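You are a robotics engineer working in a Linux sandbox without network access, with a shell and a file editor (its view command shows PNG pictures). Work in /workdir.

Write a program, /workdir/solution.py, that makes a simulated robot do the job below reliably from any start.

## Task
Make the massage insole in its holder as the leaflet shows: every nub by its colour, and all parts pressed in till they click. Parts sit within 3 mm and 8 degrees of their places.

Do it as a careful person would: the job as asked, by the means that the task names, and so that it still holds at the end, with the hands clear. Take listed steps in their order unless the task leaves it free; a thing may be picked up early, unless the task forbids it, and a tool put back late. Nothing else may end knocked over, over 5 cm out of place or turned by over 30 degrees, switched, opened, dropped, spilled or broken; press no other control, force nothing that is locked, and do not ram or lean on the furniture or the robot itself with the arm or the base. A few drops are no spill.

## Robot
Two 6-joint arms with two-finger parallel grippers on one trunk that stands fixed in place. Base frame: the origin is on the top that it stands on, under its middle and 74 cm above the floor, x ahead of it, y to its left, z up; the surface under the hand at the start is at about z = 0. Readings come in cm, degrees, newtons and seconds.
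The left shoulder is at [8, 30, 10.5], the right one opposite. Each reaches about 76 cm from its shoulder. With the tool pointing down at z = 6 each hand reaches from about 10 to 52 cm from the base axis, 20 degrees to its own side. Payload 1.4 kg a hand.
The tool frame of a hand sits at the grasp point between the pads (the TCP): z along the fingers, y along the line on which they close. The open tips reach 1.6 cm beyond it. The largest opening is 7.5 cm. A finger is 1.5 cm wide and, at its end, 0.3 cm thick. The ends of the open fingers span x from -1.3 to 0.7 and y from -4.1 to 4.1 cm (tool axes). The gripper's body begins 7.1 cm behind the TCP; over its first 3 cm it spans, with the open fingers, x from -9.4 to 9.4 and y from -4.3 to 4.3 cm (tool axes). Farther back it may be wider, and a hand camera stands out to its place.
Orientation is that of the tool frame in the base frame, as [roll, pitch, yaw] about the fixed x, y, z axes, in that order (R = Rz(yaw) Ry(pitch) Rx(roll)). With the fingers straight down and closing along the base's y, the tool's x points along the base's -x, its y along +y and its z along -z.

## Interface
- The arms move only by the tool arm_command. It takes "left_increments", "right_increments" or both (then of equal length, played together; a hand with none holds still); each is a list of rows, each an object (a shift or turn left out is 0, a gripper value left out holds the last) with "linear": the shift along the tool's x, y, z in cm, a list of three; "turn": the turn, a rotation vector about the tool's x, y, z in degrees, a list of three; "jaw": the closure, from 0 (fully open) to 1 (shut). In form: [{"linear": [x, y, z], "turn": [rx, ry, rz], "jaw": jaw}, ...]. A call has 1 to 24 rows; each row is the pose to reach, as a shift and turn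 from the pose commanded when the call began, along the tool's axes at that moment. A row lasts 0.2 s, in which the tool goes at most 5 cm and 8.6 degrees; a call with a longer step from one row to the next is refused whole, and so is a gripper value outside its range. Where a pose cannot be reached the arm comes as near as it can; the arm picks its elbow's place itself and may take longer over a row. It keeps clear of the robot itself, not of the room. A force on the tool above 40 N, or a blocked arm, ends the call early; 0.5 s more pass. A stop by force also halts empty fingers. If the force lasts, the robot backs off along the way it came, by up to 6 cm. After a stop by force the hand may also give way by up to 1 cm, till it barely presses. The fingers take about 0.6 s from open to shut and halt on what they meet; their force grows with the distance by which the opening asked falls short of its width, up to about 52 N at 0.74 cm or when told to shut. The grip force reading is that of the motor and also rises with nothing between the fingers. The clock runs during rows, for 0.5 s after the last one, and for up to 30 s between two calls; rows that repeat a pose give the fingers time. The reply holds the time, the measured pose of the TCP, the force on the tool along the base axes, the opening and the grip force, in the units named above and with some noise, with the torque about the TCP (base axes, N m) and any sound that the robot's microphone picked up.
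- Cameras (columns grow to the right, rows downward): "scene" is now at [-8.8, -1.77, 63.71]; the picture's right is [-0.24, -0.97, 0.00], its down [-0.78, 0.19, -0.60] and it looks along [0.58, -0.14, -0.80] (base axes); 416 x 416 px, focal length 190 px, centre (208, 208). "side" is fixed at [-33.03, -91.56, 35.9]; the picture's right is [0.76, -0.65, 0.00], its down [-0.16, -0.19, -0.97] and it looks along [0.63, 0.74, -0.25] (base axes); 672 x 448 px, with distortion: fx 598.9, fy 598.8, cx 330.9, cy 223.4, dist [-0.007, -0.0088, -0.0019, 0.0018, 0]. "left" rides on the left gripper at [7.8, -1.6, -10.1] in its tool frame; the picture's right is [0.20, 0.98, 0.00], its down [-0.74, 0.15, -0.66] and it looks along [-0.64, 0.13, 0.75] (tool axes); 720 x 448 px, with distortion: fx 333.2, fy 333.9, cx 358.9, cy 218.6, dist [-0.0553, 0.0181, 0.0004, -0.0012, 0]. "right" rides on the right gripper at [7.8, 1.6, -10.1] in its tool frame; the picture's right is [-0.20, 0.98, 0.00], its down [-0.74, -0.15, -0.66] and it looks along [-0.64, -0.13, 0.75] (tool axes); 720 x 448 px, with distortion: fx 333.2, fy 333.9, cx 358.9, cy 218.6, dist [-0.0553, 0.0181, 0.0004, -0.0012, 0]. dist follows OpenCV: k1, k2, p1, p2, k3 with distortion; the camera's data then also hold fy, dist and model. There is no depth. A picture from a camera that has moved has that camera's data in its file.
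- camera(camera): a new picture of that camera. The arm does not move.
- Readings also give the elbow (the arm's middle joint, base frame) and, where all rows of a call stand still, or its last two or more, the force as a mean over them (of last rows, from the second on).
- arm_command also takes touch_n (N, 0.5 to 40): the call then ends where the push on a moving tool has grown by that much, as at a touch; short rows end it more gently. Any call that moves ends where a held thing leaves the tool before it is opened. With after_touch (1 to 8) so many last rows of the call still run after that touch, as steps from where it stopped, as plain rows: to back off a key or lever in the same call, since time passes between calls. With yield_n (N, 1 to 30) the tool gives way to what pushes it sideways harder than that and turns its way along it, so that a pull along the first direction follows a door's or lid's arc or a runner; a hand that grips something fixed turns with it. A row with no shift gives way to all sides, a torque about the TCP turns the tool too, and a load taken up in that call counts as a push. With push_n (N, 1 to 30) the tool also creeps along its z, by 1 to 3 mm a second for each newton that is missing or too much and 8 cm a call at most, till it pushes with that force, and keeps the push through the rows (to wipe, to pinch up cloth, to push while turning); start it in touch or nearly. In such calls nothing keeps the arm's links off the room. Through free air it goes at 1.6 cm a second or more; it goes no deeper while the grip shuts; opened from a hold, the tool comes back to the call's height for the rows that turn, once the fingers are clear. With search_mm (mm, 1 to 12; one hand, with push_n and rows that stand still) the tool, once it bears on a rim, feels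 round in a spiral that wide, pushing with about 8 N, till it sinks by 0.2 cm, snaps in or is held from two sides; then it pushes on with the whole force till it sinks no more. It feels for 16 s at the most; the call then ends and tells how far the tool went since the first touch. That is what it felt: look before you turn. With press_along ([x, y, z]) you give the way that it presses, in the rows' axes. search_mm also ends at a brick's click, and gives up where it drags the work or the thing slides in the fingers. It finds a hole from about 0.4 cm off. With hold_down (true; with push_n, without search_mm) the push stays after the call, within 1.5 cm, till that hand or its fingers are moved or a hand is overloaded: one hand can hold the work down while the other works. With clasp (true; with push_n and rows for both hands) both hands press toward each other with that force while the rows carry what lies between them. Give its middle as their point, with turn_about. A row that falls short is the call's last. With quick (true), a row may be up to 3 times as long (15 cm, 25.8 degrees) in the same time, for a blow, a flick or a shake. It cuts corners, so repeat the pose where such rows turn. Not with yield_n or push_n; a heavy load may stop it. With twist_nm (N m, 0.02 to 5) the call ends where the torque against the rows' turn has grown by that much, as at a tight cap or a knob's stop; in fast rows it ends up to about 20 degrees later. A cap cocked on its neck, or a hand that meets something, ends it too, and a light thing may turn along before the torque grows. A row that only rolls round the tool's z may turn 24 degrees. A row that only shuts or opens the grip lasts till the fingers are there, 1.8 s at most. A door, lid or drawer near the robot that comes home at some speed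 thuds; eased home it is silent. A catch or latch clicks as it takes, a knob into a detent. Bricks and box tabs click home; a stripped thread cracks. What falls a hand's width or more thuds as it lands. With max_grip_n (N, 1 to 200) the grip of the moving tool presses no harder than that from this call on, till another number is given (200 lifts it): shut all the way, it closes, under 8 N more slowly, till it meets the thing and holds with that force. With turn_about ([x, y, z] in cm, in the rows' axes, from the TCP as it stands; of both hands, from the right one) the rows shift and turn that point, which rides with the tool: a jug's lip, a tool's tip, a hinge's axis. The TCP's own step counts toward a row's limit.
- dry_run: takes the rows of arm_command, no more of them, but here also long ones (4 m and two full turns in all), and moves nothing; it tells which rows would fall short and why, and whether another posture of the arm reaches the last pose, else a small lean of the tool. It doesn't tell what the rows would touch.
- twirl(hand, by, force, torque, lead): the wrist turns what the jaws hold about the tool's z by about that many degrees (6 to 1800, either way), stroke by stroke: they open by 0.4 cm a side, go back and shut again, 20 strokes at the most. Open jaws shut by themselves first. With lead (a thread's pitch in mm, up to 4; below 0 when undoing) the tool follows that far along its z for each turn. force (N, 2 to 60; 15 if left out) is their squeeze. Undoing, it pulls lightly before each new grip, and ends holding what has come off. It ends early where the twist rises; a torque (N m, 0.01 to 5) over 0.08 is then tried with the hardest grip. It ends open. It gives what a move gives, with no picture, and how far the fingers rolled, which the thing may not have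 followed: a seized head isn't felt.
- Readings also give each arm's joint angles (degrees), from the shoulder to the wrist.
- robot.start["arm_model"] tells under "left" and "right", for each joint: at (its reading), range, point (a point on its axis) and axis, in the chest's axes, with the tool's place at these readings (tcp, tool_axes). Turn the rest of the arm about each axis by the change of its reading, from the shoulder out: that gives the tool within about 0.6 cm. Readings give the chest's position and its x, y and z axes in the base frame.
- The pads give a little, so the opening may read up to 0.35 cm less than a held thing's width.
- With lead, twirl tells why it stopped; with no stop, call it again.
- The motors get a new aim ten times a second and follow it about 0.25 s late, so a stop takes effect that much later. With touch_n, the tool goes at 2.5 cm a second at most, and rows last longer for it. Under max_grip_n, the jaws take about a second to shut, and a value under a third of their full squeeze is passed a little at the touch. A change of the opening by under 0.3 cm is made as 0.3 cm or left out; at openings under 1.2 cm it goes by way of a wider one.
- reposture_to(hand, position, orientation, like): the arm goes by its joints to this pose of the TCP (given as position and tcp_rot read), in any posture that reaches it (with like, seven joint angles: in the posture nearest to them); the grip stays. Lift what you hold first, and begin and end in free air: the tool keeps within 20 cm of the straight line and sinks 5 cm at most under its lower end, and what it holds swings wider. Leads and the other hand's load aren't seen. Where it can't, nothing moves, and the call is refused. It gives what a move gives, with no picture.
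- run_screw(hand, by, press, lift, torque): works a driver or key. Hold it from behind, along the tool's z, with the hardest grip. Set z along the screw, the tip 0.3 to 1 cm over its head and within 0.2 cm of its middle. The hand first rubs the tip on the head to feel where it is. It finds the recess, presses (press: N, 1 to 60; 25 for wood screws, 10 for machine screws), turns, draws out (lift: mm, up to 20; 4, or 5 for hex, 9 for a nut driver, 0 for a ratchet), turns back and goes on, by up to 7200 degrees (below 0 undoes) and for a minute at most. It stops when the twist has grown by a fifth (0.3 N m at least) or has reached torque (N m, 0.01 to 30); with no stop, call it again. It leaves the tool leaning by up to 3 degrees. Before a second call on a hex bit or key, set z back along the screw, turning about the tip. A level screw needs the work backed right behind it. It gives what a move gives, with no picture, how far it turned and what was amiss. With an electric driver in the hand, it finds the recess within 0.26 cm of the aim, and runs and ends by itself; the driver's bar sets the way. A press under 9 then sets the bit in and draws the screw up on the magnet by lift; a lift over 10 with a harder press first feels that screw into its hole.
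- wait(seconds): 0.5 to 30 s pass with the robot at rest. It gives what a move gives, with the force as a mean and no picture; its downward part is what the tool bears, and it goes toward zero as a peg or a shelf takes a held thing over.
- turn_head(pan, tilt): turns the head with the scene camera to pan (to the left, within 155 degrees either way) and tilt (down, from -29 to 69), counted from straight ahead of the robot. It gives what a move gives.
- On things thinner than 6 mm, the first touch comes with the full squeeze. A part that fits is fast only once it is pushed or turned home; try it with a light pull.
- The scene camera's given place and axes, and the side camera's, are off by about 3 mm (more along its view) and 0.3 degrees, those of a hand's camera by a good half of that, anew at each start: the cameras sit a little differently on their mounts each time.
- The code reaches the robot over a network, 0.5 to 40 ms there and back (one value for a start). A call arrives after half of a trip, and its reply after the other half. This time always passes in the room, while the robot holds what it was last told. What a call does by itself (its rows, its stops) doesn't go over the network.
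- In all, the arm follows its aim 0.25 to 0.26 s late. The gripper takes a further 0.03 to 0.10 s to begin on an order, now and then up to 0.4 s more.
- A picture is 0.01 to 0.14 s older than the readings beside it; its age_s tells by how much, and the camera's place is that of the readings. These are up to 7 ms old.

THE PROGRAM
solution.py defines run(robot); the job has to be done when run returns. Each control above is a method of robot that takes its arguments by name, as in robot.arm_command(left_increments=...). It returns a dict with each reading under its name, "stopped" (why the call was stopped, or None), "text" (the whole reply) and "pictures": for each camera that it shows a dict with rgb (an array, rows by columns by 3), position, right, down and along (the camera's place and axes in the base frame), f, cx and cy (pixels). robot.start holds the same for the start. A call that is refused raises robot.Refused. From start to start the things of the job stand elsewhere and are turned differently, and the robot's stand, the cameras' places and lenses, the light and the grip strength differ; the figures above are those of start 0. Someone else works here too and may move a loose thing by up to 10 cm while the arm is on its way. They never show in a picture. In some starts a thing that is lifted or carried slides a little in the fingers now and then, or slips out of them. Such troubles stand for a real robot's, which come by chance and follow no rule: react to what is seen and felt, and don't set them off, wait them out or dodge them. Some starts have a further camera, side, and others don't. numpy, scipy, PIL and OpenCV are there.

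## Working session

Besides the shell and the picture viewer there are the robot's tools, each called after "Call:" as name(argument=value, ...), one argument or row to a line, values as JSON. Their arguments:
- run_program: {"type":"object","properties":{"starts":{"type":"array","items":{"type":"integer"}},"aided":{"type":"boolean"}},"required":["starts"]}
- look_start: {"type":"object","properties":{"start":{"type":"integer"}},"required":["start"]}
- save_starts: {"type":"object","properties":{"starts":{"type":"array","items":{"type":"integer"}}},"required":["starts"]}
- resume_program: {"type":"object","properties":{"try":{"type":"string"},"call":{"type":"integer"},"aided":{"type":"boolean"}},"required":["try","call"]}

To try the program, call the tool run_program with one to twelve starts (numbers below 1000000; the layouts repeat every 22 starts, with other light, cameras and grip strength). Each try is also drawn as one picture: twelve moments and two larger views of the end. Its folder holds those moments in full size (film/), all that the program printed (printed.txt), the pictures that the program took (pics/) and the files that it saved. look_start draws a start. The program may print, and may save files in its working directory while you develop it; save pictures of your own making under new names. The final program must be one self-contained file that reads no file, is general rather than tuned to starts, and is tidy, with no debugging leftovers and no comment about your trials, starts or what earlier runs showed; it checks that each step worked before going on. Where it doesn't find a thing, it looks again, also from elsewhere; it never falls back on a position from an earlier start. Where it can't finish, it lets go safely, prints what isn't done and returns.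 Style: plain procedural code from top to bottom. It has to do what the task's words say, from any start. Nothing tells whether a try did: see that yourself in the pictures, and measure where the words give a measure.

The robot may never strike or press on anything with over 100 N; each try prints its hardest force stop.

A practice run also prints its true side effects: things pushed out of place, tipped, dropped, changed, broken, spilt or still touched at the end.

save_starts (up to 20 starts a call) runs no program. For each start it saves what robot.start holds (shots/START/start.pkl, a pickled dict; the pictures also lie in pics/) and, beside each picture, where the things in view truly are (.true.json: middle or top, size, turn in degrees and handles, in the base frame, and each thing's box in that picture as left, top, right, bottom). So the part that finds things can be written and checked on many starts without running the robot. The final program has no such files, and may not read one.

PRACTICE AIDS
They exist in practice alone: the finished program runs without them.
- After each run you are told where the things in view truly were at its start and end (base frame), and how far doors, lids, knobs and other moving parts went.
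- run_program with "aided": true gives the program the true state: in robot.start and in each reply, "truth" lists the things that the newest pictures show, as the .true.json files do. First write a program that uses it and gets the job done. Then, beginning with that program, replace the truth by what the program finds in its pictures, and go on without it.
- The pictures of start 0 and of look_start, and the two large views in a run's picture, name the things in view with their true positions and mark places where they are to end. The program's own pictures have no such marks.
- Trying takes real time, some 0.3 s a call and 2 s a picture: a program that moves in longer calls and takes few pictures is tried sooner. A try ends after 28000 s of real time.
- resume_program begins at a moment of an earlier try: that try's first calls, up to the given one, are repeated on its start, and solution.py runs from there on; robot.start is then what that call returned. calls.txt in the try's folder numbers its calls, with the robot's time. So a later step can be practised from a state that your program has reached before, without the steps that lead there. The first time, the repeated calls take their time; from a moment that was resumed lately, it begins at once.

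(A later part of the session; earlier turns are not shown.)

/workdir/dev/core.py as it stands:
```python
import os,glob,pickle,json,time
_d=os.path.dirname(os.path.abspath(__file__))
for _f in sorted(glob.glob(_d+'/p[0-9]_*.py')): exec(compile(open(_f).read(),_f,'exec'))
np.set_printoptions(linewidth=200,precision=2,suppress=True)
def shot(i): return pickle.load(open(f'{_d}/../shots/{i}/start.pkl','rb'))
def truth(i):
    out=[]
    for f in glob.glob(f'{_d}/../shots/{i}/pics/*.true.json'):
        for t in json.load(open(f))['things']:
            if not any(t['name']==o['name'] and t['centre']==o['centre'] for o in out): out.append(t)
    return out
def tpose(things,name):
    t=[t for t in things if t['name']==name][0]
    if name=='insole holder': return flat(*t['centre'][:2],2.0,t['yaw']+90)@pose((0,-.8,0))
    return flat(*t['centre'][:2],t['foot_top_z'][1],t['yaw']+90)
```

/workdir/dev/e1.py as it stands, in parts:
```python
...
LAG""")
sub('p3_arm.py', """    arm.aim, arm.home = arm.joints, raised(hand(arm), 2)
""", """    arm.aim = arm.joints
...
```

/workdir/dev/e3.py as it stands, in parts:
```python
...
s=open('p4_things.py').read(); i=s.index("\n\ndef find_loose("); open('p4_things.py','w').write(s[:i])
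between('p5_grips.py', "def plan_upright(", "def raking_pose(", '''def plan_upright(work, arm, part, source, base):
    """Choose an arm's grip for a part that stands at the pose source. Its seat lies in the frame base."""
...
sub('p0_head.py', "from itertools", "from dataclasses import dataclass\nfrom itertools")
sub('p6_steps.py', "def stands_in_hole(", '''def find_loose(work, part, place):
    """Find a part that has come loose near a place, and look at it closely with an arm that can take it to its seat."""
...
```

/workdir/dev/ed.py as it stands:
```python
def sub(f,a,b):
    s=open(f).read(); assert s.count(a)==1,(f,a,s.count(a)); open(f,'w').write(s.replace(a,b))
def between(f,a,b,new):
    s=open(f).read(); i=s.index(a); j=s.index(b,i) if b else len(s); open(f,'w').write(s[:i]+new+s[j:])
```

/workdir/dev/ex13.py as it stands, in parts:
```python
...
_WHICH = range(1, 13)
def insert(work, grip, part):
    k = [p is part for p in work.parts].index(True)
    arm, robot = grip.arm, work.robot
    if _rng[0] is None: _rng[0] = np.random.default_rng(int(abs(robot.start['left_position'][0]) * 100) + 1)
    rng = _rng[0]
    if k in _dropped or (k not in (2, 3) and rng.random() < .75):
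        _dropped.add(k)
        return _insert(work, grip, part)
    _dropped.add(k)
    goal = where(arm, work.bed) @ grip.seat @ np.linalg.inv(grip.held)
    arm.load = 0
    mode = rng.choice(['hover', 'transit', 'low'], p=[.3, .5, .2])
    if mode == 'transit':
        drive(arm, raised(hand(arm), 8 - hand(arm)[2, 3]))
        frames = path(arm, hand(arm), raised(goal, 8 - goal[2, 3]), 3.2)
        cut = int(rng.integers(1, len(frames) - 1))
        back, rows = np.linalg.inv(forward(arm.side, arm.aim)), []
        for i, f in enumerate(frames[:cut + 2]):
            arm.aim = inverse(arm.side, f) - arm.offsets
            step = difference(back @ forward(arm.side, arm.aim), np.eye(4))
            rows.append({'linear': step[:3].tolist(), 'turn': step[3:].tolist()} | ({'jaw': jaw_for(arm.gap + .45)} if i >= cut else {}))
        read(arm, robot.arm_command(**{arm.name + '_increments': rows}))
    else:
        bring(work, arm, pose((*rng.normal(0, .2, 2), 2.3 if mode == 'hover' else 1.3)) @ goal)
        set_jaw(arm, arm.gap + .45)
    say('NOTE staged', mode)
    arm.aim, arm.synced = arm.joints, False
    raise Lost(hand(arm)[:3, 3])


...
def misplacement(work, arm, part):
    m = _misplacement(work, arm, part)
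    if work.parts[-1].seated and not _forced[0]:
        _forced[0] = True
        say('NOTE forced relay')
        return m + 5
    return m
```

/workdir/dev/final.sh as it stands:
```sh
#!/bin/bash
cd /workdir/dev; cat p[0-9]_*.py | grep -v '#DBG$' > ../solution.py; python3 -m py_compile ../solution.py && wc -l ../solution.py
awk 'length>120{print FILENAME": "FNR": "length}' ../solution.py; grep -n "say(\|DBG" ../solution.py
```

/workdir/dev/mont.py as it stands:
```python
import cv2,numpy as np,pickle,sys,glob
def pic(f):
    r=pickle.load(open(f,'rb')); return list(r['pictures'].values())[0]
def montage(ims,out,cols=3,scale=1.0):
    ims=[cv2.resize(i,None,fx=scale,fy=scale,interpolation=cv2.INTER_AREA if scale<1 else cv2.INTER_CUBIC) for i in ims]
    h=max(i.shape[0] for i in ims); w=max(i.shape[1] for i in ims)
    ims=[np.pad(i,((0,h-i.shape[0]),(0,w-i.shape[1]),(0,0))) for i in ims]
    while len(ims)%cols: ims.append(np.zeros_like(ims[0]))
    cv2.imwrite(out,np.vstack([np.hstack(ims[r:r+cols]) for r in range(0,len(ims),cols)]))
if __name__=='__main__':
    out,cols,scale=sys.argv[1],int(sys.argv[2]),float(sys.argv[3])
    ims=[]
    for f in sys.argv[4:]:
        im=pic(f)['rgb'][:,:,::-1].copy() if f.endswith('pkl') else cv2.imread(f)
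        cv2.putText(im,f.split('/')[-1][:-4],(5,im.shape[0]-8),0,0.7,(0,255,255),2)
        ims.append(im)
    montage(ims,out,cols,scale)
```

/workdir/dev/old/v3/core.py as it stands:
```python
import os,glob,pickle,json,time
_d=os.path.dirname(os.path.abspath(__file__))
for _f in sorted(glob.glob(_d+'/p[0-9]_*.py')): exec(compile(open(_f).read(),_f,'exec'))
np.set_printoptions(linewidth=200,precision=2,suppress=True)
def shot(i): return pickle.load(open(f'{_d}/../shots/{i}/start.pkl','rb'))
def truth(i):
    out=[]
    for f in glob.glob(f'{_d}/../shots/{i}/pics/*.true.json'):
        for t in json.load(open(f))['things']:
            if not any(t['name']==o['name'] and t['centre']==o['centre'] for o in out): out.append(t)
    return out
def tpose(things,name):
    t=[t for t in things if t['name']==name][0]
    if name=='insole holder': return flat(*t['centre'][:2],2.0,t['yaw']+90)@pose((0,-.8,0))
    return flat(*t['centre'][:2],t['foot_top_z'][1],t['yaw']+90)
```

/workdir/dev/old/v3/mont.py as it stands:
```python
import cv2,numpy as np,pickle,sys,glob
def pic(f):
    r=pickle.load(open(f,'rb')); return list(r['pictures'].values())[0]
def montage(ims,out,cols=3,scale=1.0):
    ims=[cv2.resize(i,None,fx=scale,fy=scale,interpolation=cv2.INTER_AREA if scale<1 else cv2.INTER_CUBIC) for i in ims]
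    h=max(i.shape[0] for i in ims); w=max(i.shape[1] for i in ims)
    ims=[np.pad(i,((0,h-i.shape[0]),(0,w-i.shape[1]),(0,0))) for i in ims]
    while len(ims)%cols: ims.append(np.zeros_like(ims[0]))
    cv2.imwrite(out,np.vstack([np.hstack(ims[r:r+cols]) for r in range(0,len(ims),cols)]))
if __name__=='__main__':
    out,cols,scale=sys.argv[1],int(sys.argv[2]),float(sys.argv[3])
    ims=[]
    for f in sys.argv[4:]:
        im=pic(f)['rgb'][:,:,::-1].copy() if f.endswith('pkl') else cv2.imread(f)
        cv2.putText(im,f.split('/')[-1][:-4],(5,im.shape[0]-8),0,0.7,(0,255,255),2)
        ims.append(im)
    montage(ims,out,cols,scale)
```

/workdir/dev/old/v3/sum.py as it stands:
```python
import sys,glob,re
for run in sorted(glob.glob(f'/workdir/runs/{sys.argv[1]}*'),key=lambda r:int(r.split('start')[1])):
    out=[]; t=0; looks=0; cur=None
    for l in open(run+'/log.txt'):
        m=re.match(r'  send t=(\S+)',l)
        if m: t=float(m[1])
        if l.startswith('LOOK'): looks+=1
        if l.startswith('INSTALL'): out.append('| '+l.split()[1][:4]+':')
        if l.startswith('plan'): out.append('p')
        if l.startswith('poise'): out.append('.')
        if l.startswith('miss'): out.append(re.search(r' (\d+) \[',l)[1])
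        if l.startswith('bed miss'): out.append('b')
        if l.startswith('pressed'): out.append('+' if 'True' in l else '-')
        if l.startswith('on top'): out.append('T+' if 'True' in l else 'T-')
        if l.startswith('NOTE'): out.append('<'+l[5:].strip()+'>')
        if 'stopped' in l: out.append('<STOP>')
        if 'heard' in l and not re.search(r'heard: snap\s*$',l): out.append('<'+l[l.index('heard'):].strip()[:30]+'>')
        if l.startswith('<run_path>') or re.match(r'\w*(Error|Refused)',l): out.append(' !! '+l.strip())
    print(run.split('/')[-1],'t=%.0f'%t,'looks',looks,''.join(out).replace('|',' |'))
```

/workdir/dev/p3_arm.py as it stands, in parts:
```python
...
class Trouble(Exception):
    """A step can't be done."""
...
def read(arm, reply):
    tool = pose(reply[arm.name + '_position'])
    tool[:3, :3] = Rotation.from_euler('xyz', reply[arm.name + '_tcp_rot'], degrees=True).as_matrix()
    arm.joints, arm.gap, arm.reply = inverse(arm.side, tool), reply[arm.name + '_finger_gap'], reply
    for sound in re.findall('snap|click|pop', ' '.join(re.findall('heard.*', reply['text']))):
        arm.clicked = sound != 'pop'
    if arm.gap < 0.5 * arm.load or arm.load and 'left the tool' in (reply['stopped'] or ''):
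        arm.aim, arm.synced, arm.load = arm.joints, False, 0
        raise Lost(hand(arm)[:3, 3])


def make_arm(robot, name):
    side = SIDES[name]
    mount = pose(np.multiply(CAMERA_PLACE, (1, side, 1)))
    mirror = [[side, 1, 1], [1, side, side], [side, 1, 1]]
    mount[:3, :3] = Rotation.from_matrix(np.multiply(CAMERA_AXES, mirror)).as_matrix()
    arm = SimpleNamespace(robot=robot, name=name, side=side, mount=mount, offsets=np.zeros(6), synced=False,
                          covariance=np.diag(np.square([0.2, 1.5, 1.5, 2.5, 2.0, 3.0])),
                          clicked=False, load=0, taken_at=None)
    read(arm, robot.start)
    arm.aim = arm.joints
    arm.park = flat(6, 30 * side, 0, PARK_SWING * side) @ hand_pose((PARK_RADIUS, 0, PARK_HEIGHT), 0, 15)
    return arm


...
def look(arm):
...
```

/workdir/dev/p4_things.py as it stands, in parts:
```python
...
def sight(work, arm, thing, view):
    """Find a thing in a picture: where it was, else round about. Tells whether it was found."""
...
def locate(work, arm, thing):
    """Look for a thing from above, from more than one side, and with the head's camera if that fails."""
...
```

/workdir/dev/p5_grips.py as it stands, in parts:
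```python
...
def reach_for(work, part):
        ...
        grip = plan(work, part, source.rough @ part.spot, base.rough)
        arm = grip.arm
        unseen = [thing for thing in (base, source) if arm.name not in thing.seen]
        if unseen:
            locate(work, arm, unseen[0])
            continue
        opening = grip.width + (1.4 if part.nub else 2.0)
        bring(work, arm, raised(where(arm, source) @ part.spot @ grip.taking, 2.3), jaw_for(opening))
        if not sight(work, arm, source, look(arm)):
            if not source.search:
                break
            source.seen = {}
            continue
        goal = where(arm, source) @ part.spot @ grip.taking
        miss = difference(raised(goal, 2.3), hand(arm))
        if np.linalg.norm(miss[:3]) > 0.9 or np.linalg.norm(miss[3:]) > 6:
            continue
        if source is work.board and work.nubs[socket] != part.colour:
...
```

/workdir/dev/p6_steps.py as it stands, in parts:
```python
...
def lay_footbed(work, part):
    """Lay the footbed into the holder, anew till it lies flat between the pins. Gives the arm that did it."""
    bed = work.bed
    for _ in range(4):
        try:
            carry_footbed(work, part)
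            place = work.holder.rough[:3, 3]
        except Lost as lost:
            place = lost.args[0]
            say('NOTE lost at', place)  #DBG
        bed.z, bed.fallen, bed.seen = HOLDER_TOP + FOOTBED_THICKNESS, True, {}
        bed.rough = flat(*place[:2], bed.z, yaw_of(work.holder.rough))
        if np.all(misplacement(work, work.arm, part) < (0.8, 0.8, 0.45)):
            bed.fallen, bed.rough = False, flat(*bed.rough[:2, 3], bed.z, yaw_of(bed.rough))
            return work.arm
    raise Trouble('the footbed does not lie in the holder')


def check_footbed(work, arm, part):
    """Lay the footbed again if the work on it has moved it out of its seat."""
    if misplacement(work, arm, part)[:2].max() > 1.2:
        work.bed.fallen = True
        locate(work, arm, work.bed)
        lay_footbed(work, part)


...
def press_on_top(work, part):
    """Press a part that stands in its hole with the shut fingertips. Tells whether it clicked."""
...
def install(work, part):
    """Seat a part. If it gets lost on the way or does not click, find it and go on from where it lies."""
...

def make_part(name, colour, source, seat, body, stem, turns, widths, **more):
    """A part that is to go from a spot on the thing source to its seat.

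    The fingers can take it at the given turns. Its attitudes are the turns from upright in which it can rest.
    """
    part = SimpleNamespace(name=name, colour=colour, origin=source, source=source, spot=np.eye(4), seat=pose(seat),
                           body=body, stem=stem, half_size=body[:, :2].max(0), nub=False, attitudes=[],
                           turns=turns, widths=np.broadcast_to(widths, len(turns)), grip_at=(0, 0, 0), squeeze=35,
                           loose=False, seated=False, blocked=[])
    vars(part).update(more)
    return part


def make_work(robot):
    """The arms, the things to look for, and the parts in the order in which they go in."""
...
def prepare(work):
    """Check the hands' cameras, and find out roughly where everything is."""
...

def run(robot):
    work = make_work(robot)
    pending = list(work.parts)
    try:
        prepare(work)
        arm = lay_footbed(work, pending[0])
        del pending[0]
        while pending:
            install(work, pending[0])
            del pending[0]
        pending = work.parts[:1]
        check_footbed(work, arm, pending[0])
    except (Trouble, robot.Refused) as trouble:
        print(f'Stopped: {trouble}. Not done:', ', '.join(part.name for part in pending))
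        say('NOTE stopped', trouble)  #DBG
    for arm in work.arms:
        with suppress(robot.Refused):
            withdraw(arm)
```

```bash
cd /workdir/dev; for r in 023_start37 025_start51; do echo == $r; grep -B9 -A12 "pop" ../runs/$r/log.txt | grep -v "^  fit\|learn\|LOOK" | cut -c1-250; done; python3 show.py 028_start14 2 1 - 115 117
```

```text
== 023_start37
poise short [ 0.88  0.06 -0.21  0.03] height 0.55
  send t=222.1 right 7 None  at [ 40.31 -15.35   4.61] slack [-0.09  1.19  0.72 -0.66  0.05  0.01] F [0.8, -0.7, 4.8] gap 1.11 27.7  
miss black nub 1 [ 0.04  0.04  0.57 -0.39  0.64 -0.26] in tool [-0.06  0.02 -0.56] held [ 0.02 -0.02  1.78]
  send t=224.3 right 8 None  at [ 40.28 -15.32   3.98] slack [ 0.02  5.22  2.76 -4.49  0.19 -0.01] F [-1.2, 0.0, 18.2] gap 1.12 28.6  heard: snap
  send t=225.4 right 3 None  at [ 40.32 -15.35   4.38] slack [ 0.07  0.4   0.32 -0.42  0.01 -0.03] F [2.1, 0.6, 3.9] gap 1.11 28.5  heard: pop
  send t=226.3 right 1 0.75  at [ 40.29 -15.29   4.4 ] slack [-0.03  0.62  0.06 -0.18  0.01 -0.03] F [4.2, 1.7, 3.8] gap 1.92 0.3  
  send t=227.9 right 5 None  at [ 40.2  -15.41   7.1 ] slack [ 0.08 -0.71 -1.03  0.62 -0.   -0.02] F [-2.9, -1.1, -3.0] gap 1.91 0.0  
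pressed black nub False
  send t=229.2 right 1 1.0  at [ 40.3  -15.3    7.86] slack [ 0.14  0.85 -0.76  0.49  0.3   0.41] F [-3.4, -1.8, 0.0] gap 0.0 7.1  
  send t=230.6 right 4 None  at [ 40.3  -15.17   6.14] slack [ 0.07  0.69  0.6  -0.45 -0.36  0.16] F [-0.3, -0.1, 1.8] gap 0.0 6.6  
  send t=232.5 right 7 None  at [ 40.35 -15.23   5.68] slack [ 0.06  2.08  0.54 -0.86 -0.08  0.05] F [-0.5, 0.2, 7.5] gap 0.0 7.4  
  send t=234.6 right 8 None  at [ 40.38 -15.21   5.35] slack [-0.01  5.18  3.06 -5.36  0.05 -0.03] F [-2.4, -1.7, 19.5] gap 0.0 6.8  heard: snap
  send t=235.8 right 3 None  at [ 40.37 -15.27   5.71] slack [ 0.07  0.38  0.24 -0.42  0.01  0.07] F [2.3, 1.7, 3.9] gap 0.0 6.5  
  send t=236.5 right 1 None  at [ 40.32 -15.26   8.08] slack [ 0.04 -0.72 -0.6   0.39 -0.    0.04] F [-1.5, -0.6, -1.2] gap 0.0 7.0  
== 025_start51
poise short [ 0.56 -0.06 -0.08  0.38] height 0.49
  send t=140.7 left 7 None  at [ 24.12 -18.37   4.55] slack [0.04 1.89 0.89 1.89 0.04 0.09] F [-2.5, 4.9, 3.6] gap 3.85 36.4  
miss heel cushion 1 [-0.   -0.    0.57  0.86 -0.79  0.11] in tool [-0.21 -0.   -0.53] held [0.16 0.02 1.75]
  send t=143.1 left 8 None  at [ 24.05 -18.     3.85] slack [-0.04  7.66  4.58  6.1   0.65  0.43] F [-0.6, -0.1, 21.3] gap 3.84 36.7  heard: snap
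  send t=144.2 left 3 None  at [ 24.09 -18.49   4.68] slack [-0.04  0.42  0.89  0.17  0.35 -0.2 ] F [-2.0, 4.4, -1.1] gap 3.84 36.2  heard: pop
  send t=145.6 left 1 0.38  at [ 24.04 -18.33   4.63] slack [-0.04  0.41  0.85 -0.19  0.29 -0.25] F [-1.9, 4.4, -1.0] gap 4.64 0.1  
  send t=147.2 left 5 None  at [ 24.1  -18.29   7.7 ] slack [ 0.01  0.73 -0.61  0.41  0.21 -0.2 ] F [-1.2, 5.5, -1.7] gap 4.64 0.1  
pressed heel cushion False
  send t=148.9 left 5 1.0  at [ 23.89 -18.4    7.43] slack [ 0.07  0.67 -0.37  0.23  0.16  0.34] F [2.6, -2.4, 2.0] gap 0.0 22.2  
  send t=150.4 left 4 None  at [ 24.05 -18.37   5.69] slack [-0.06 -0.79  0.84 -0.64 -0.31 -0.33] F [2.0, -5.9, 2.0] gap 0.0 22.9  
  send t=152.3 left 7 None  at [ 23.97 -18.3    5.53] slack [-0.09  2.93  0.87  1.27 -0.04  0.1 ] F [0.2, -1.5, 7.0] gap 0.0 22.5  
  send t=154.4 left 8 None  at [ 23.84 -18.04   4.98] slack [-0.1   7.37  4.46  5.19 -0.1   0.1 ] F [0.1, 0.9, 20.5] gap 0.0 22.7  heard: snap
  send t=155.6 left 3 None  at [ 23.92 -18.37   5.49] slack [ 0.05  0.16  0.75  0.09  0.28 -0.15] F [-3.0, 6.9, -0.3] gap 0.0 22.5  
  send t=156.3 left 1 None  at [ 23.84 -18.29   8.24] slack [-0.03  0.88 -0.43  0.08  0.18 -0.13] F [-1.5, 3.7, -2.5] gap 0.0 22.9  
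```

View /workdir/tmp/a.png

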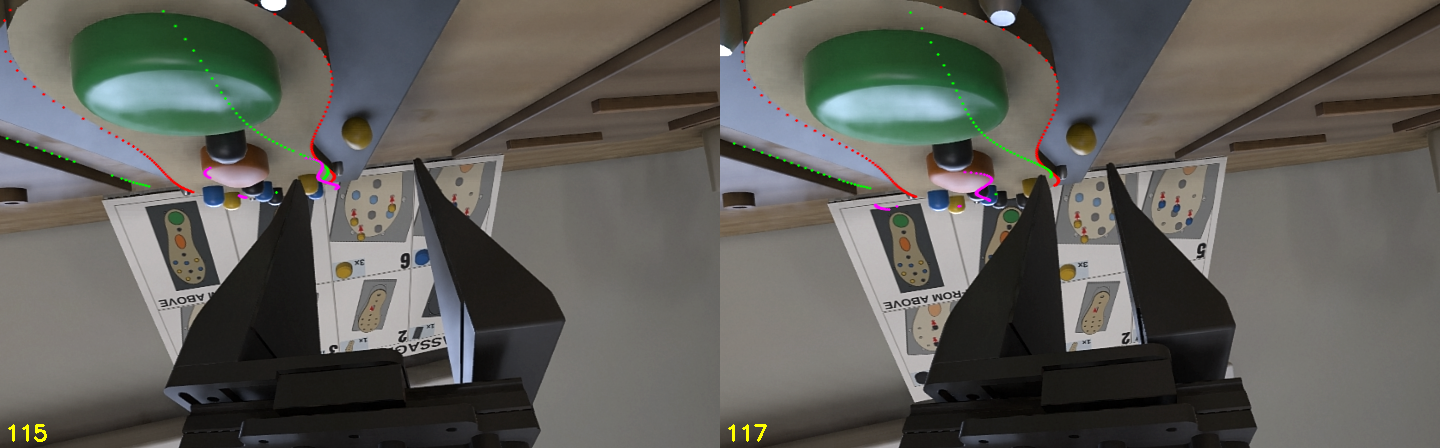

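```bash
cd /workdir/dev; python3 - <<'EOF'
import glob,re,collections
for run in sorted(glob.glob('/workdir/runs/02[34568]*')):
    c=collections.Counter()
    for l in open(run+'/log.txt'):
        for h in re.findall('heard:([^|]*)',l):
            for s in h.split(','): c[s.strip()]+=1
    print(run[14:],dict(c),c['snap']-c['pop'],end=' ; ')
EOF
```

```text
023_start32 {'snap': 12} 12 ; 023_start33 {'snap': 12} 12 ; 023_start34 {'snap': 12} 12 ; 023_start35 {'snap': 12} 12 ; 023_start36 {'snap': 12} 12 ; 023_start37 {'snap': 13, 'pop': 1} 12 ; 023_start38 {'snap': 12} 12 ; 023_start39 {'snap': 1} 1 ; 023_start40 {'snap': 12} 12 ; 023_start41 {'snap': 1} 1 ; 023_start42 {'snap': 12} 12 ; 023_start43 {'snap': 12} 12 ; 024_start27 {'snap': 13, 'pop': 1} 12 ; 024_start30 {'snap': 12} 12 ; 024_start39 {'snap': 13, 'pop': 1} 12 ; 024_start41 {'snap': 12} 12 ; 024_start7 {'snap': 13, 'pop': 1} 12 ; 024_start8 {'snap': 13, 'pop': 1} 12 ; 025_start44 {'snap': 12} 12 ; 025_start45 {'snap': 12} 12 ; 025_start46 {'snap': 12} 12 ; 025_start47 {'snap': 12} 12 ; 025_start48 {'snap': 12} 12 ; 025_start49 {'snap': 12} 12 ; 025_start50 {'snap': 12} 12 ; 025_start51 {'snap': 13, 'pop': 1} 12 ; 025_start52 {'snap': 12} 12 ; 025_start53 {'snap': 12} 12 ; 025_start54 {'snap': 12} 12 ; 025_start55 {'snap': 12} 12 ; 026_start0 {'snap': 12} 12 ; 026_start1 {'snap': 12} 12 ; 026_start13 {'snap': 1} 1 ; 026_start15 {} 0 ; 026_start2 {'snap': 12} 12 ; 026_start7 {'snap': 12} 12 ; 028_start10 {'snap': 13, 'pop': 1} 12 ; 028_start11 {'snap': 12, 'pop': 3} 9 ; 028_start14 {'snap': 11} 11 ; 028_start16 {'snap': 13, 'pop': 1} 12 ; 028_start17 {'snap': 13, 'pop': 1} 12 ; 028_start3 {'snap': 14, 'pop': 2} 12 ; 
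```

```bash
cd /workdir/dev; grep -h "bed lies" ../runs/02[3-8]*/log.txt ../runs/01[789]*/log.txt ../runs/020*/log.txt | sed 's/.*\[//; s/\]//' | sort -k3 -n | awk '{printf "%s/%s/%s ", $1,$2,$3} END{print NR}'
```

```text
0.53/0.06/0.12 0.06/0.26/0.14 0.09/0.12/0.15 0.34/0.33/0.16 0.43/0.24/0.16 0.12/0.26/0.18 0.03/0.27/0.19 0.25/0.28/0.19 0.1/0.13/0.2 0.11/0.05/0.2 0.14/0.14/0.2 0.16/0.21/0.2 0.16/0.19/0.21 0.18/0.3/0.21 0.05/0.23/0.22 0.07/0.27/0.22 0.1/0.25/0.22 0.16/0.3/0.22 0.19/0.24/0.22 0.1/0.3/0.23 0.16/0.09/0.23 0.17/0.29/0.23 0.38/0.23/0.23 0.43/0.24/0.23 0.06/0.28/0.25 0.13/0.23/0.25 0.13/0.27/0.25 0.23/0.35/0.25 0.3/0.17/0.25 0.16/0.28/0.26 0.18/0.28/0.26 0.03/0.14/0.27 0.04/0.17/0.27 0.2/0.26/0.27 0.06/0.09/0.28 0.11/0.25/0.28 0.22/0.43/0.28 0.25/0.06/0.28 0.15/0.14/0.29 0.24/0.33/0.29 0.08/0.18/0.3 0.14/0.24/0.3 0.2/0.15/0.3 0.29/0.21/0.3 0.13/0.38/0.31 0.15/0.17/0.31 0.09/0.26/0.32 0.24/0.17/0.32 0.33/0.26/0.32 0.07/0.21/0.33 0.14/0.3/0.34 0.22/0.22/0.35 0.03/0.24/0.36 0.15/0.14/0.36 0.01/0.09/0.37 0.3/0.2/0.37 0.2/0.12/0.38 0.28/0.12/0.38 0.38/0.19/0.38 0.3/0.3/0.43 0.33/1.29/1.08 1.11/9.69/1.09 1.14/4.06/1.44 1.34/3.95/1.62 1.7/14.73/1.85 2.67/16.78/1.91 2.33/12.05/1.96 2.95/12./2. 2.61/14.76/2.08 69
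```

```bash
cd /workdir/dev; cat > /tmp/e.py <<'EOF'
from ed import *
sub('p6_steps.py','(0.8, 0.8, 0.45)','(0.8, 0.8, 0.6)')
between('p6_steps.py','def check_footbed(','def insert(','')
sub('p6_steps.py','def make_part(','''def check_work(work, arm):
    """Lay the footbed again if it has left its seat, and press the parts again while a click is missing."""
    footbed, *parts = work.parts
    if misplacement(work, arm, footbed)[:2].max() > 1.2:
        work.bed.fallen = True
        locate(work, arm, work.bed)
        lay_footbed(work, footbed)

    def all_hold():
        return sum(arm.clicks for arm in work.arms) >= len(parts)

    for part in parts:
        if not all_hold():
            work.arm.clicked = False
            press_on_top(work, part)
    if not all_hold():
        raise Trouble('a part has sprung out of its catch')


def make_part(''')
between('p6_steps.py','def run(robot):','    except (Trouble','''def run(robot):
    work = make_work(robot)
    pending = [part.name for part in work.parts] + ['last check']
    try:
        prepare(work)
        arm = lay_footbed(work, work.parts[0])
        del pending[0]
        for part in work.parts[1:]:
            install(work, part)
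            del pending[0]
        check_work(work, arm)
''')
sub('p6_steps.py',"', '.join(part.name for part in pending))","', '.join(pending))")
sub('p3_arm.py',"""        arm.clicked = sound != 'pop'
""","""        arm.clicked = sound != 'pop'
        arm.clicks += 1 if arm.clicked else -1
""")
sub('p3_arm.py',"clicked=False, load=0","clicked=False, clicks=0, load=0")
sub('p5_grips.py',"if not sight(work, arm, source, look(arm)):\n            if not source.search","if not sight(work, arm, source, look(arm)) and grip.way != 'upending':\n            if not source.search")
EOF
PYTHONPATH=. python3 /tmp/e.py; ./final.sh; python3 - <<'EOF'
s=open('ex13.py').read()
s=s.replace("+ 1)\n    rng","+ 5)\n    rng")
open('ex13.py','w').write(s)
EOF
grep -n "default_rng" ex13.py; ./build.sh tail.py ex13.py
```

```text
1429 ../solution.py
9:    if _rng[0] is None: _rng[0] = np.random.default_rng(int(abs(robot.start['left_position'][0]) * 100) + 5)
1533 ../solution.py
```

Call:
run_program(
  starts=[11,14,0,5,20,12],
)

```text
start 11: the program ran to its end; ended at 548 s after 273 calls; force stops 0; side effects: none; picture: runs/029_start11/film.png
truly, at the start (base frame, cm): insole holder middle [31.6, 8.7, 1.5], turned -92.0 degrees; moulded footbed middle [31.8, 26.5, 2.1], turned -91.0 degrees; heel cushion middle [25.0, 39.4, 1.9], turned -91.0 degrees; arch support middle [37.0, 39.2, 2.1], turned -91.0 degrees; black massage nub middle [24.9, -15.2, 2.1], turned -77.0 degrees; yellow massage nub middle [36.6, -12.6, 2.1], turned -77.0 degrees; blue massage nub middle [19.0, -16.5, 2.1], turned -77.0 degrees; black massage nub middle [32.0, -19.8, 2.1], turned -77.0 degrees; yellow massage nub middle [26.2, -21.1, 2.1], turned -77.0 degrees; yellow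 massage nub middle [20.3, -22.4, 2.1], turned -77.0 degrees; blue massage nub middle [33.3, -25.6, 2.1], turned -77.0 degrees; blue massage nub middle [27.5, -26.9, 2.1], turned -77.0 degrees; black massage nub middle [21.6, -28.2, 2.1], turned -77.0 degrees; black massage nub middle [30.7, -13.9, 2.1], turned -77.0 degrees; footbed board middle [31.9, 32.3, 0.9], turned -91.0 degrees; nub board middle [29.4, -21.9, 0.9], turned -77.0 degrees
truly, at the end (base frame, cm): insole holder middle [31.6, 8.7, 1.5], turned -92.0 degrees; moulded footbed middle [31.6, 7.9, 2.4], turned -92.0 degrees; heel cushion middle [21.8, 9.2, 2.9], turned -110.0 degrees; arch support middle [28.9, 8.1, 3.5], turned -91.0 degrees; black massage nub middle [24.9, -15.2, 2.1], turned -77.0 degrees; yellow massage nub middle [36.6, -12.6, 2.1], turned -77.0 degrees; blue massage nub middle [19.0, -16.5, 2.1], turned -77.0 degrees; black massage nub middle [32.0, -19.8, 2.1], turned -77.0 degrees; yellow massage nub middle [26.2, -21.1, 2.1], turned -77.0 degrees; yellow massage nub middle [20.3, -22.4, 2.1], turned -77.0 degrees; blue massage nub middle [33.3, -25.6, 2.1], turned -77.0 degrees; blue massage nub middle [27.5, -26.9, 2.1], turned -77.0 degrees; black massage nub middle [25.3, 8.8, 3.1], turned -1.0 degrees; black massage nub middle [30.7, -13.9, 2.1], turned -77.0 degrees; work t-shirt middle [30.2, 68.2, 4.8], its own corners (two of the hem, then the upper outer ends) [[31.1, 58.8, 0.8], [28.3, 69.2, 0.6], [43.1, 60.1, 1.6], [24.3, 61.3, 0.5]], the middle of its top edge [33.5, 79.2, 0.8], 12% lying open; laundry tub middle [32.5, 69.0, 4.3], turned 0.0 degrees
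Stopped: the arch support does not click in. Not done: arch support, black nub, black nub, black nub, blue nub, blue nub, blue nub, yellow nub, yellow nub, yellow nub, last check

start 14: the program ran to its end; ended at 563 s after 386 calls; force stops 0; side effects: none; picture: runs/029_start14/film.png
truly, at the start (base frame, cm): insole holder middle [32.4, -18.4, 1.5], turned -86.0 degrees; moulded footbed middle [31.9, 6.0, 2.1], turned -91.0 degrees; heel cushion middle [25.1, 18.9, 1.9], turned -91.0 degrees; arch support middle [37.1, 18.7, 2.1], turned -91.0 degrees; black massage nub middle [27.4, -34.9, 2.1], turned -92.0 degrees; yellow massage nub middle [39.4, -35.2, 2.1], turned -92.0 degrees; blue massage nub middle [21.4, -34.7, 2.1], turned -92.0 degrees; black massage nub middle [33.2, -41.0, 2.1], turned -92.0 degrees; yellow massage nub middle [27.2, -40.9, 2.1], turned -92.0 degrees; yellow massage nub middle [21.2, -40.7, 2.1], turned -92.0 degrees; blue massage nub middle [33.0, -47.0, 2.1], turned -92.0 degrees; blue massage nub middle [27.0, -46.9, 2.1], turned -92.0 degrees; black massage nub middle [21.0, -46.7, 2.1], turned -92.0 degrees; black massage nub middle [33.4, -35.0, 2.1], turned -92.0 degrees; work t-shirt middle [30.2, 48.2, 4.8], its own corners (two of the hem, then the upper outer ends) [[31.1, 38.8, 0.8], [28.3, 49.2, 0.6], [43.1, 40.1, 1.6], [24.3, 41.3, 0.5]], the middle of its top edge [33.5, 59.2, 0.8], 12% lying open; footbed board middle [32.0, 11.8, 0.9], turned -91.0 degrees
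truly, at the end (base frame, cm): insole holder middle [32.4, -18.4, 1.5], turned -86.0 degrees; moulded footbed middle [32.4, -19.2, 2.4], turned -85.0 degrees; heel cushion middle [22.5, -19.0, 2.9], turned -90.0 degrees; arch support middle [30.0, -19.3, 3.1], turned -85.0 degrees; black massage nub middle [40.2, -18.4, 3.1], turned -56.0 degrees; yellow massage nub middle [42.9, -19.6, 3.1], turned -70.0 degrees; blue massage nub middle [36.8, -22.0, 3.1], turned -10.0 degrees; black massage nub middle [34.3, -19.2, 3.1], turned -57.0 degrees; yellow massage nub middle [40.0, -21.5, 3.1], turned -40.0 degrees; yellow massage nub middle [36.5, -16.1, 3.1], turned -9.0 degrees; blue massage nub middle [39.7, -15.5, 3.1], turned -44.0 degrees; blue massage nub middle [37.3, -19.0, 3.1], turned -41.0 degrees; black massage nub middle [26.0, -18.9, 3.1], turned -26.0 degrees; black massage nub middle [42.9, -16.6, 3.1], turned -55.0 degrees; work t-shirt middle [30.2, 48.2, 4.8], its own corners (two of the hem, then the upper outer ends) [[31.1, 38.8, 0.8], [28.3, 49.2, 0.6], [43.1, 40.1, 1.6], [24.3, 41.3, 0.5]], the middle of its top edge [33.5, 59.2, 0.8], 12% lying open; laundry tub middle [32.5, 49.0, 4.3], turned 0.0 degrees

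start 0: the program ran to its end; ended at 524 s after 304 calls; force stops 0; side effects: none; picture: runs/029_start0/film.png
truly, at the start (base frame, cm): insole holder middle [31.5, -19.1, 1.5], turned -87.0 degrees; moulded footbed middle [30.6, 7.5, 2.1], turned -93.0 degrees; heel cushion middle [24.3, 20.7, 1.9], turned -93.0 degrees; arch support middle [36.3, 20.0, 2.1], turned -93.0 degrees; black massage nub middle [26.2, -33.5, 2.1], turned -89.0 degrees; yellow massage nub middle [38.2, -33.4, 2.1], turned -89.0 degrees; blue massage nub middle [20.2, -33.6, 2.1], turned -89.0 degrees; black massage nub middle [32.3, -39.4, 2.1], turned -89.0 degrees; yellow massage nub middle [26.3, -39.5, 2.1], turned -89.0 degrees; yellow massage nub middle [20.3, -39.6, 2.1], turned -89.0 degrees; blue massage nub middle [32.3, -45.4, 2.1], turned -89.0 degrees; blue massage nub middle [26.3, -45.5, 2.1], turned -89.0 degrees; black massage nub middle [20.3, -45.6, 2.1], turned -89.0 degrees; black massage nub middle [32.2, -33.4, 2.1], turned -89.0 degrees; footbed board middle [30.9, 13.3, 0.9], turned -93.0 degrees; work t-shirt middle [30.2, 48.2, 4.8], its own corners (two of the hem, then the upper outer ends) [[31.1, 38.8, 0.8], [28.3, 49.2, 0.6], [43.1, 40.1, 1.6], [24.3, 41.3, 0.5]], the middle of its top edge [33.5, 59.2, 0.8], 12% lying open
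truly, at the end (base frame, cm): insole holder middle [31.5, -19.1, 1.5], turned -87.0 degrees; moulded footbed middle [31.6, -19.8, 2.4], turned -87.0 degrees; heel cushion middle [21.7, -19.4, 2.9], turned -86.0 degrees; arch support middle [29.2, -19.9, 3.1], turned -88.0 degrees; black massage nub middle [26.2, -33.5, 2.1], turned -89.0 degrees; yellow massage nub middle [38.2, -33.4, 2.1], turned -89.0 degrees; blue massage nub middle [20.2, -33.6, 2.1], turned -89.0 degrees; black massage nub middle [35.0, -30.5, 1.5], turned -19.0 degrees; yellow massage nub middle [26.3, -39.5, 2.1], turned -89.0 degrees; yellow massage nub middle [20.3, -39.6, 2.1], turned -89.0 degrees; blue massage nub middle [32.3, -45.4, 2.1], turned -89.0 degrees; blue massage nub middle [26.3, -45.5, 2.1], turned -89.0 degrees; black massage nub middle [25.2, -19.4, 3.1], turned -87.0 degrees; black massage nub middle [32.2, -33.4, 2.1], turned -89.0 degrees; work t-shirt middle [30.2, 48.2, 4.8], its own corners (two of the hem, then the upper outer ends) [[31.1, 38.8, 0.8], [28.3, 49.2, 0.6], [43.1, 40.1, 1.6], [24.3, 41.3, 0.5]], the middle of its top edge [33.5, 59.2, 0.8], 12% lying open; laundry tub middle [32.5, 49.0, 4.3], turned 0.0 degrees
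Stopped: the black nub is lost. Not done: black nub, black nub, black nub, blue nub, blue nub, blue nub, yellow nub, yellow nub, yellow nub, last check

start 5: the program ran to its end; ended at 144 s after 96 calls; force stops 0; side effects: none; picture: runs/029_start5/film.png
truly, at the start (base frame, cm): insole holder middle [32.2, 11.7, 1.5], turned -85.0 degrees; moulded footbed middle [31.1, 27.7, 2.1], turned -90.0 degrees; heel cushion middle [24.0, 40.5, 1.9], turned -90.0 degrees; arch support middle [36.0, 40.5, 2.1], turned -90.0 degrees; black massage nub middle [28.2, -13.2, 2.1], turned -92.0 degrees; yellow massage nub middle [40.2, -13.7, 2.1], turned -92.0 degrees; blue massage nub middle [22.2, -13.0, 2.1], turned -92.0 degrees; black massage nub middle [34.0, -19.5, 2.1], turned -92.0 degrees; yellow massage nub middle [28.0, -19.2, 2.1], turned -92.0 degrees; yellow massage nub middle [22.0, -19.0, 2.1], turned -92.0 degrees; blue massage nub middle [33.7, -25.5, 2.1], turned -92.0 degrees; blue massage nub middle [27.7, -25.2, 2.1], turned -92.0 degrees; black massage nub middle [21.7, -25.0, 2.1], turned -92.0 degrees; black massage nub middle [34.2, -13.5, 2.1], turned -92.0 degrees; footbed board middle [31.0, 33.5, 0.9], turned -90.0 degrees; nub board middle [30.9, -20.8, 0.9], turned -92.0 degrees
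truly, at the end (base frame, cm): insole holder middle [32.2, 11.7, 1.5], turned -85.0 degrees; moulded footbed middle [32.4, 10.9, 2.4], turned -85.0 degrees; heel cushion middle [24.0, 40.5, 1.9], turned -90.0 degrees; arch support middle [36.0, 40.5, 2.1], turned -90.0 degrees; black massage nub middle [28.2, -13.2, 2.1], turned -92.0 degrees; yellow massage nub middle [40.2, -13.7, 2.1], turned -92.0 degrees; blue massage nub middle [22.2, -13.0, 2.1], turned -92.0 degrees; black massage nub middle [31.5, 3.3, 0.6], turned -150.0 degrees; yellow massage nub middle [28.0, -19.2, 2.1], turned -92.0 degrees; yellow massage nub middle [22.0, -19.0, 2.1], turned -92.0 degrees; blue massage nub middle [33.7, -25.5, 2.1], turned -92.0 degrees; blue massage nub middle [27.7, -25.2, 2.1], turned -92.0 degrees; black massage nub middle [21.7, -25.0, 2.1], turned -92.0 degrees; black massage nub middle [34.2, -13.5, 2.1], turned -92.0 degrees; work t-shirt middle [30.2, 68.2, 4.8], its own corners (two of the hem, then the upper outer ends) [[31.1, 58.8, 0.8], [28.3, 69.2, 0.6], [43.1, 60.1, 1.6], [24.3, 61.3, 0.5]], the middle of its top edge [33.5, 79.2, 0.8], 12% lying open; laundry tub middle [32.5, 69.0, 4.3], turned 0.0 degrees
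Stopped: no arm reaches both the black nub and its place. Not done: black nub, heel cushion, arch support, black nub, black nub, black nub, blue nub, blue nub, blue nub, yellow nub, yellow nub, yellow nub, last check

start 20: the program ran to its end; ended at 1196 s after 709 calls; force stops 0; side effects: none; picture: runs/029_start20/film.png
truly, at the start (base frame, cm): insole holder middle [30.5, -19.2, 1.5], turned -94.0 degrees; moulded footbed middle [31.2, 6.9, 2.1], turned -93.0 degrees; heel cushion middle [24.9, 20.1, 1.9], turned -93.0 degrees; arch support middle [36.8, 19.4, 2.1], turned -93.0 degrees; black massage nub middle [28.0, -34.0, 2.1], turned -90.0 degrees; yellow massage nub middle [40.0, -34.0, 2.1], turned -90.0 degrees; blue massage nub middle [22.0, -34.0, 2.1], turned -90.0 degrees; black massage nub middle [34.0, -40.0, 2.1], turned -90.0 degrees; yellow massage nub middle [28.0, -40.0, 2.1], turned -90.0 degrees; yellow massage nub middle [22.0, -40.0, 2.1], turned -90.0 degrees; blue massage nub middle [34.0, -46.0, 2.1], turned -90.0 degrees; blue massage nub middle [28.0, -46.0, 2.1], turned -90.0 degrees; black massage nub middle [22.0, -46.0, 2.1], turned -90.0 degrees; black massage nub middle [34.0, -34.0, 2.1], turned -90.0 degrees; footbed board middle [31.5, 12.7, 0.9], turned -93.0 degrees; work t-shirt middle [30.2, 48.2, 4.8], its own corners (two of the hem, then the upper outer ends) [[31.1, 38.8, 0.8], [28.3, 49.2, 0.6], [43.1, 40.1, 1.6], [24.3, 41.3, 0.5]], the middle of its top edge [33.5, 59.2, 0.8], 12% lying open
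truly, at the end (base frame, cm): insole holder middle [30.5, -19.2, 1.5], turned -94.0 degrees; moulded footbed middle [30.5, -19.9, 2.4], turned -94.0 degrees; heel cushion middle [20.7, -18.2, 2.9], turned -96.0 degrees; arch support middle [28.1, -19.7, 3.8], turned -94.0 degrees; black massage nub middle [28.0, -34.0, 2.1], turned -90.0 degrees; yellow massage nub middle [40.0, -34.0, 2.1], turned -90.0 degrees; blue massage nub middle [22.0, -34.0, 2.1], turned -90.0 degrees; black massage nub middle [34.0, -40.0, 2.1], turned -90.0 degrees; yellow massage nub middle [28.0, -40.0, 2.1], turned -90.0 degrees; yellow massage nub middle [22.0, -40.0, 2.1], turned -90.0 degrees; blue massage nub middle [34.0, -46.0, 2.1], turned -90.0 degrees; blue massage nub middle [28.0, -46.0, 2.1], turned -90.0 degrees; black massage nub middle [24.2, -18.7, 3.1], turned -34.0 degrees; black massage nub middle [34.0, -34.0, 2.1], turned -90.0 degrees; work t-shirt middle [30.2, 48.2, 4.8], its own corners (two of the hem, then the upper outer ends) [[31.1, 38.8, 0.8], [28.3, 49.2, 0.6], [43.1, 40.1, 1.6], [24.3, 41.3, 0.5]], the middle of its top edge [33.5, 59.2, 0.8], 12% lying open; laundry tub middle [32.5, 49.0, 4.3], turned 0.0 degrees
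Stopped: the arch support does not click in. Not done: arch support, black nub, black nub, black nub, blue nub, blue nub, blue nub, yellow nub, yellow nub, yellow nub, last check

start 12: the program ran to its end; ended at 588 s after 406 calls; force stops 0; side effects: none; picture: runs/029_start12/film.png
truly, at the start (base frame, cm): insole holder middle [30.8, 6.8, 1.5], turned -101.0 degrees; moulded footbed middle [32.4, 26.1, 2.1], turned -84.0 degrees; heel cushion middle [23.9, 38.1, 1.9], turned -84.0 degrees; arch support middle [35.9, 39.4, 2.1], turned -84.0 degrees; black massage nub middle [28.0, -13.2, 2.1], turned -90.0 degrees; yellow massage nub middle [40.0, -13.1, 2.1], turned -90.0 degrees; blue massage nub middle [22.0, -13.2, 2.1], turned -90.0 degrees; black massage nub middle [34.0, -19.1, 2.1], turned -90.0 degrees; yellow massage nub middle [28.0, -19.2, 2.1], turned -90.0 degrees; yellow massage nub middle [22.0, -19.2, 2.1], turned -90.0 degrees; blue massage nub middle [34.1, -25.1, 2.1], turned -90.0 degrees; blue massage nub middle [28.1, -25.2, 2.1], turned -90.0 degrees; black massage nub middle [22.1, -25.2, 2.1], turned -90.0 degrees; black massage nub middle [34.0, -13.1, 2.1], turned -90.0 degrees; footbed board middle [31.7, 31.9, 0.9], turned -84.0 degrees; nub board middle [31.0, -20.6, 0.9], turned -90.0 degrees
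truly, at the end (base frame, cm): insole holder middle [30.8, 6.8, 1.5], turned -101.0 degrees; moulded footbed middle [30.7, 6.1, 2.4], turned -101.0 degrees; heel cushion middle [21.3, 8.9, 2.9], turned -107.0 degrees; arch support middle [28.4, 6.6, 3.1], turned -100.0 degrees; black massage nub middle [38.5, 4.7, 3.1], turned -71.0 degrees; yellow massage nub middle [40.8, 2.8, 3.1], turned -66.0 degrees; blue massage nub middle [34.2, 2.2, 3.1], turned -71.0 degrees; black massage nub middle [32.5, 5.5, 3.1], turned -40.0 degrees; yellow massage nub middle [37.4, 1.8, 3.1], turned -71.0 degrees; yellow massage nub middle [35.5, 8.0, 3.1], turned -159.0 degrees; blue massage nub middle [38.7, 7.6, 3.1], turned -53.0 degrees; blue massage nub middle [35.5, 5.0, 3.1], turned -70.0 degrees; black massage nub middle [24.7, 8.0, 3.1], turned 5.0 degrees; black massage nub middle [41.5, 5.8, 3.1], turned -70.0 degrees; work t-shirt middle [30.2, 68.2, 4.8], its own corners (two of the hem, then the upper outer ends) [[31.1, 58.8, 0.8], [28.3, 69.2, 0.6], [43.1, 60.1, 1.6], [24.3, 61.3, 0.5]], the middle of its top edge [33.5, 79.2, 0.8], 12% lying open; laundry tub middle [32.5, 69.0, 4.3], turned 0.0 degrees
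```

```bash
cd /workdir/dev; ./final.sh; python3 sum.py 029 | sed 's/<lost in hand>/h/g; s/<slid[^>]*>/~/g; s/<moved[^>]*>/M/g; s/<lost at[^>]*>/L/g; s/\.//g'
```

```text
1429 ../solution.py
029_start0 t=524 looks 81 pppbb[004 018 031] | blac:pp<staged hover>LSSsSSu01-T+ | heel:ppp<staged hover>LSSp012+ | arch:pp<STOP><staged hover>LSSSSSp000SST+ | blac:pLSS<stopped the black nub is lost><STOP>
029_start5 t=144 looks 23 pppbb[02  024 014] | blac:ppp<staged transit>LSSssssss<stopped no arm reaches both the black nub and its place><STOP>
029_start11 t=548 looks 95 pppbbbbb[013 028 029] | blac:ppp01+ | heel:pp<staged transit>LSSp~01+ | arch:pp<staged hover>LSSppLSSpLSSpLSSpLSSpLSSpLSSpLSSpLSS<stopped the arch support does not click in><STOP>
029_start12 t=588 looks 97 pppbbbb[02  005 025] | blac:ppp0h12+ | heel:pp<staged low>LSSp012-T+ | arch:pp<staged low>LSSp01+ | blac:pp01+ | blac:p01+ | blac:p01+ | blue:p<staged low>LSSp01+ | blue:p0h1<heard: pop>-T+ | blue:p01+ | yell:p01+ | yell:p0h1+ | yell:p~0h1+[013 018 027]<forced relay>p<heard: pop>hhbhbhb[014 023 025]
029_start14 t=563 looks 94 ppp~bbbbbb[03  019 032] | blac:pp01+ | heel:pMpp<staged hover>LSSp012+ | arch:pp<staged low>LSST+ | blac:p01+ | blac:p01+ | blac:p01+ | blue:p01+ | blue:p<staged transit>LSSp01+ | blue:p01+ | yell:p01+ | yell:p01+ | yell:p01+[036 021 06 ]<forced relay>p<heard: pop>hhbhbhb[018 005 012]
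029_start20 t=1196 looks 192 pppbbbbbb[03  031 04 ] | blac:pp01+ | heel:ppp<staged hover>LSSppppLSSpp0123+ | arch:pp<staged transit>LSSpLSSp<STOP><bad grip 00>pLSSp<STOP>h0h1h2h3LSSpLSSph0h1-T-SSSSp012345601234560123456SSp012345601234560123456SSp012345601234560123456SS<stopped the arch support does not click in><STOP>
```

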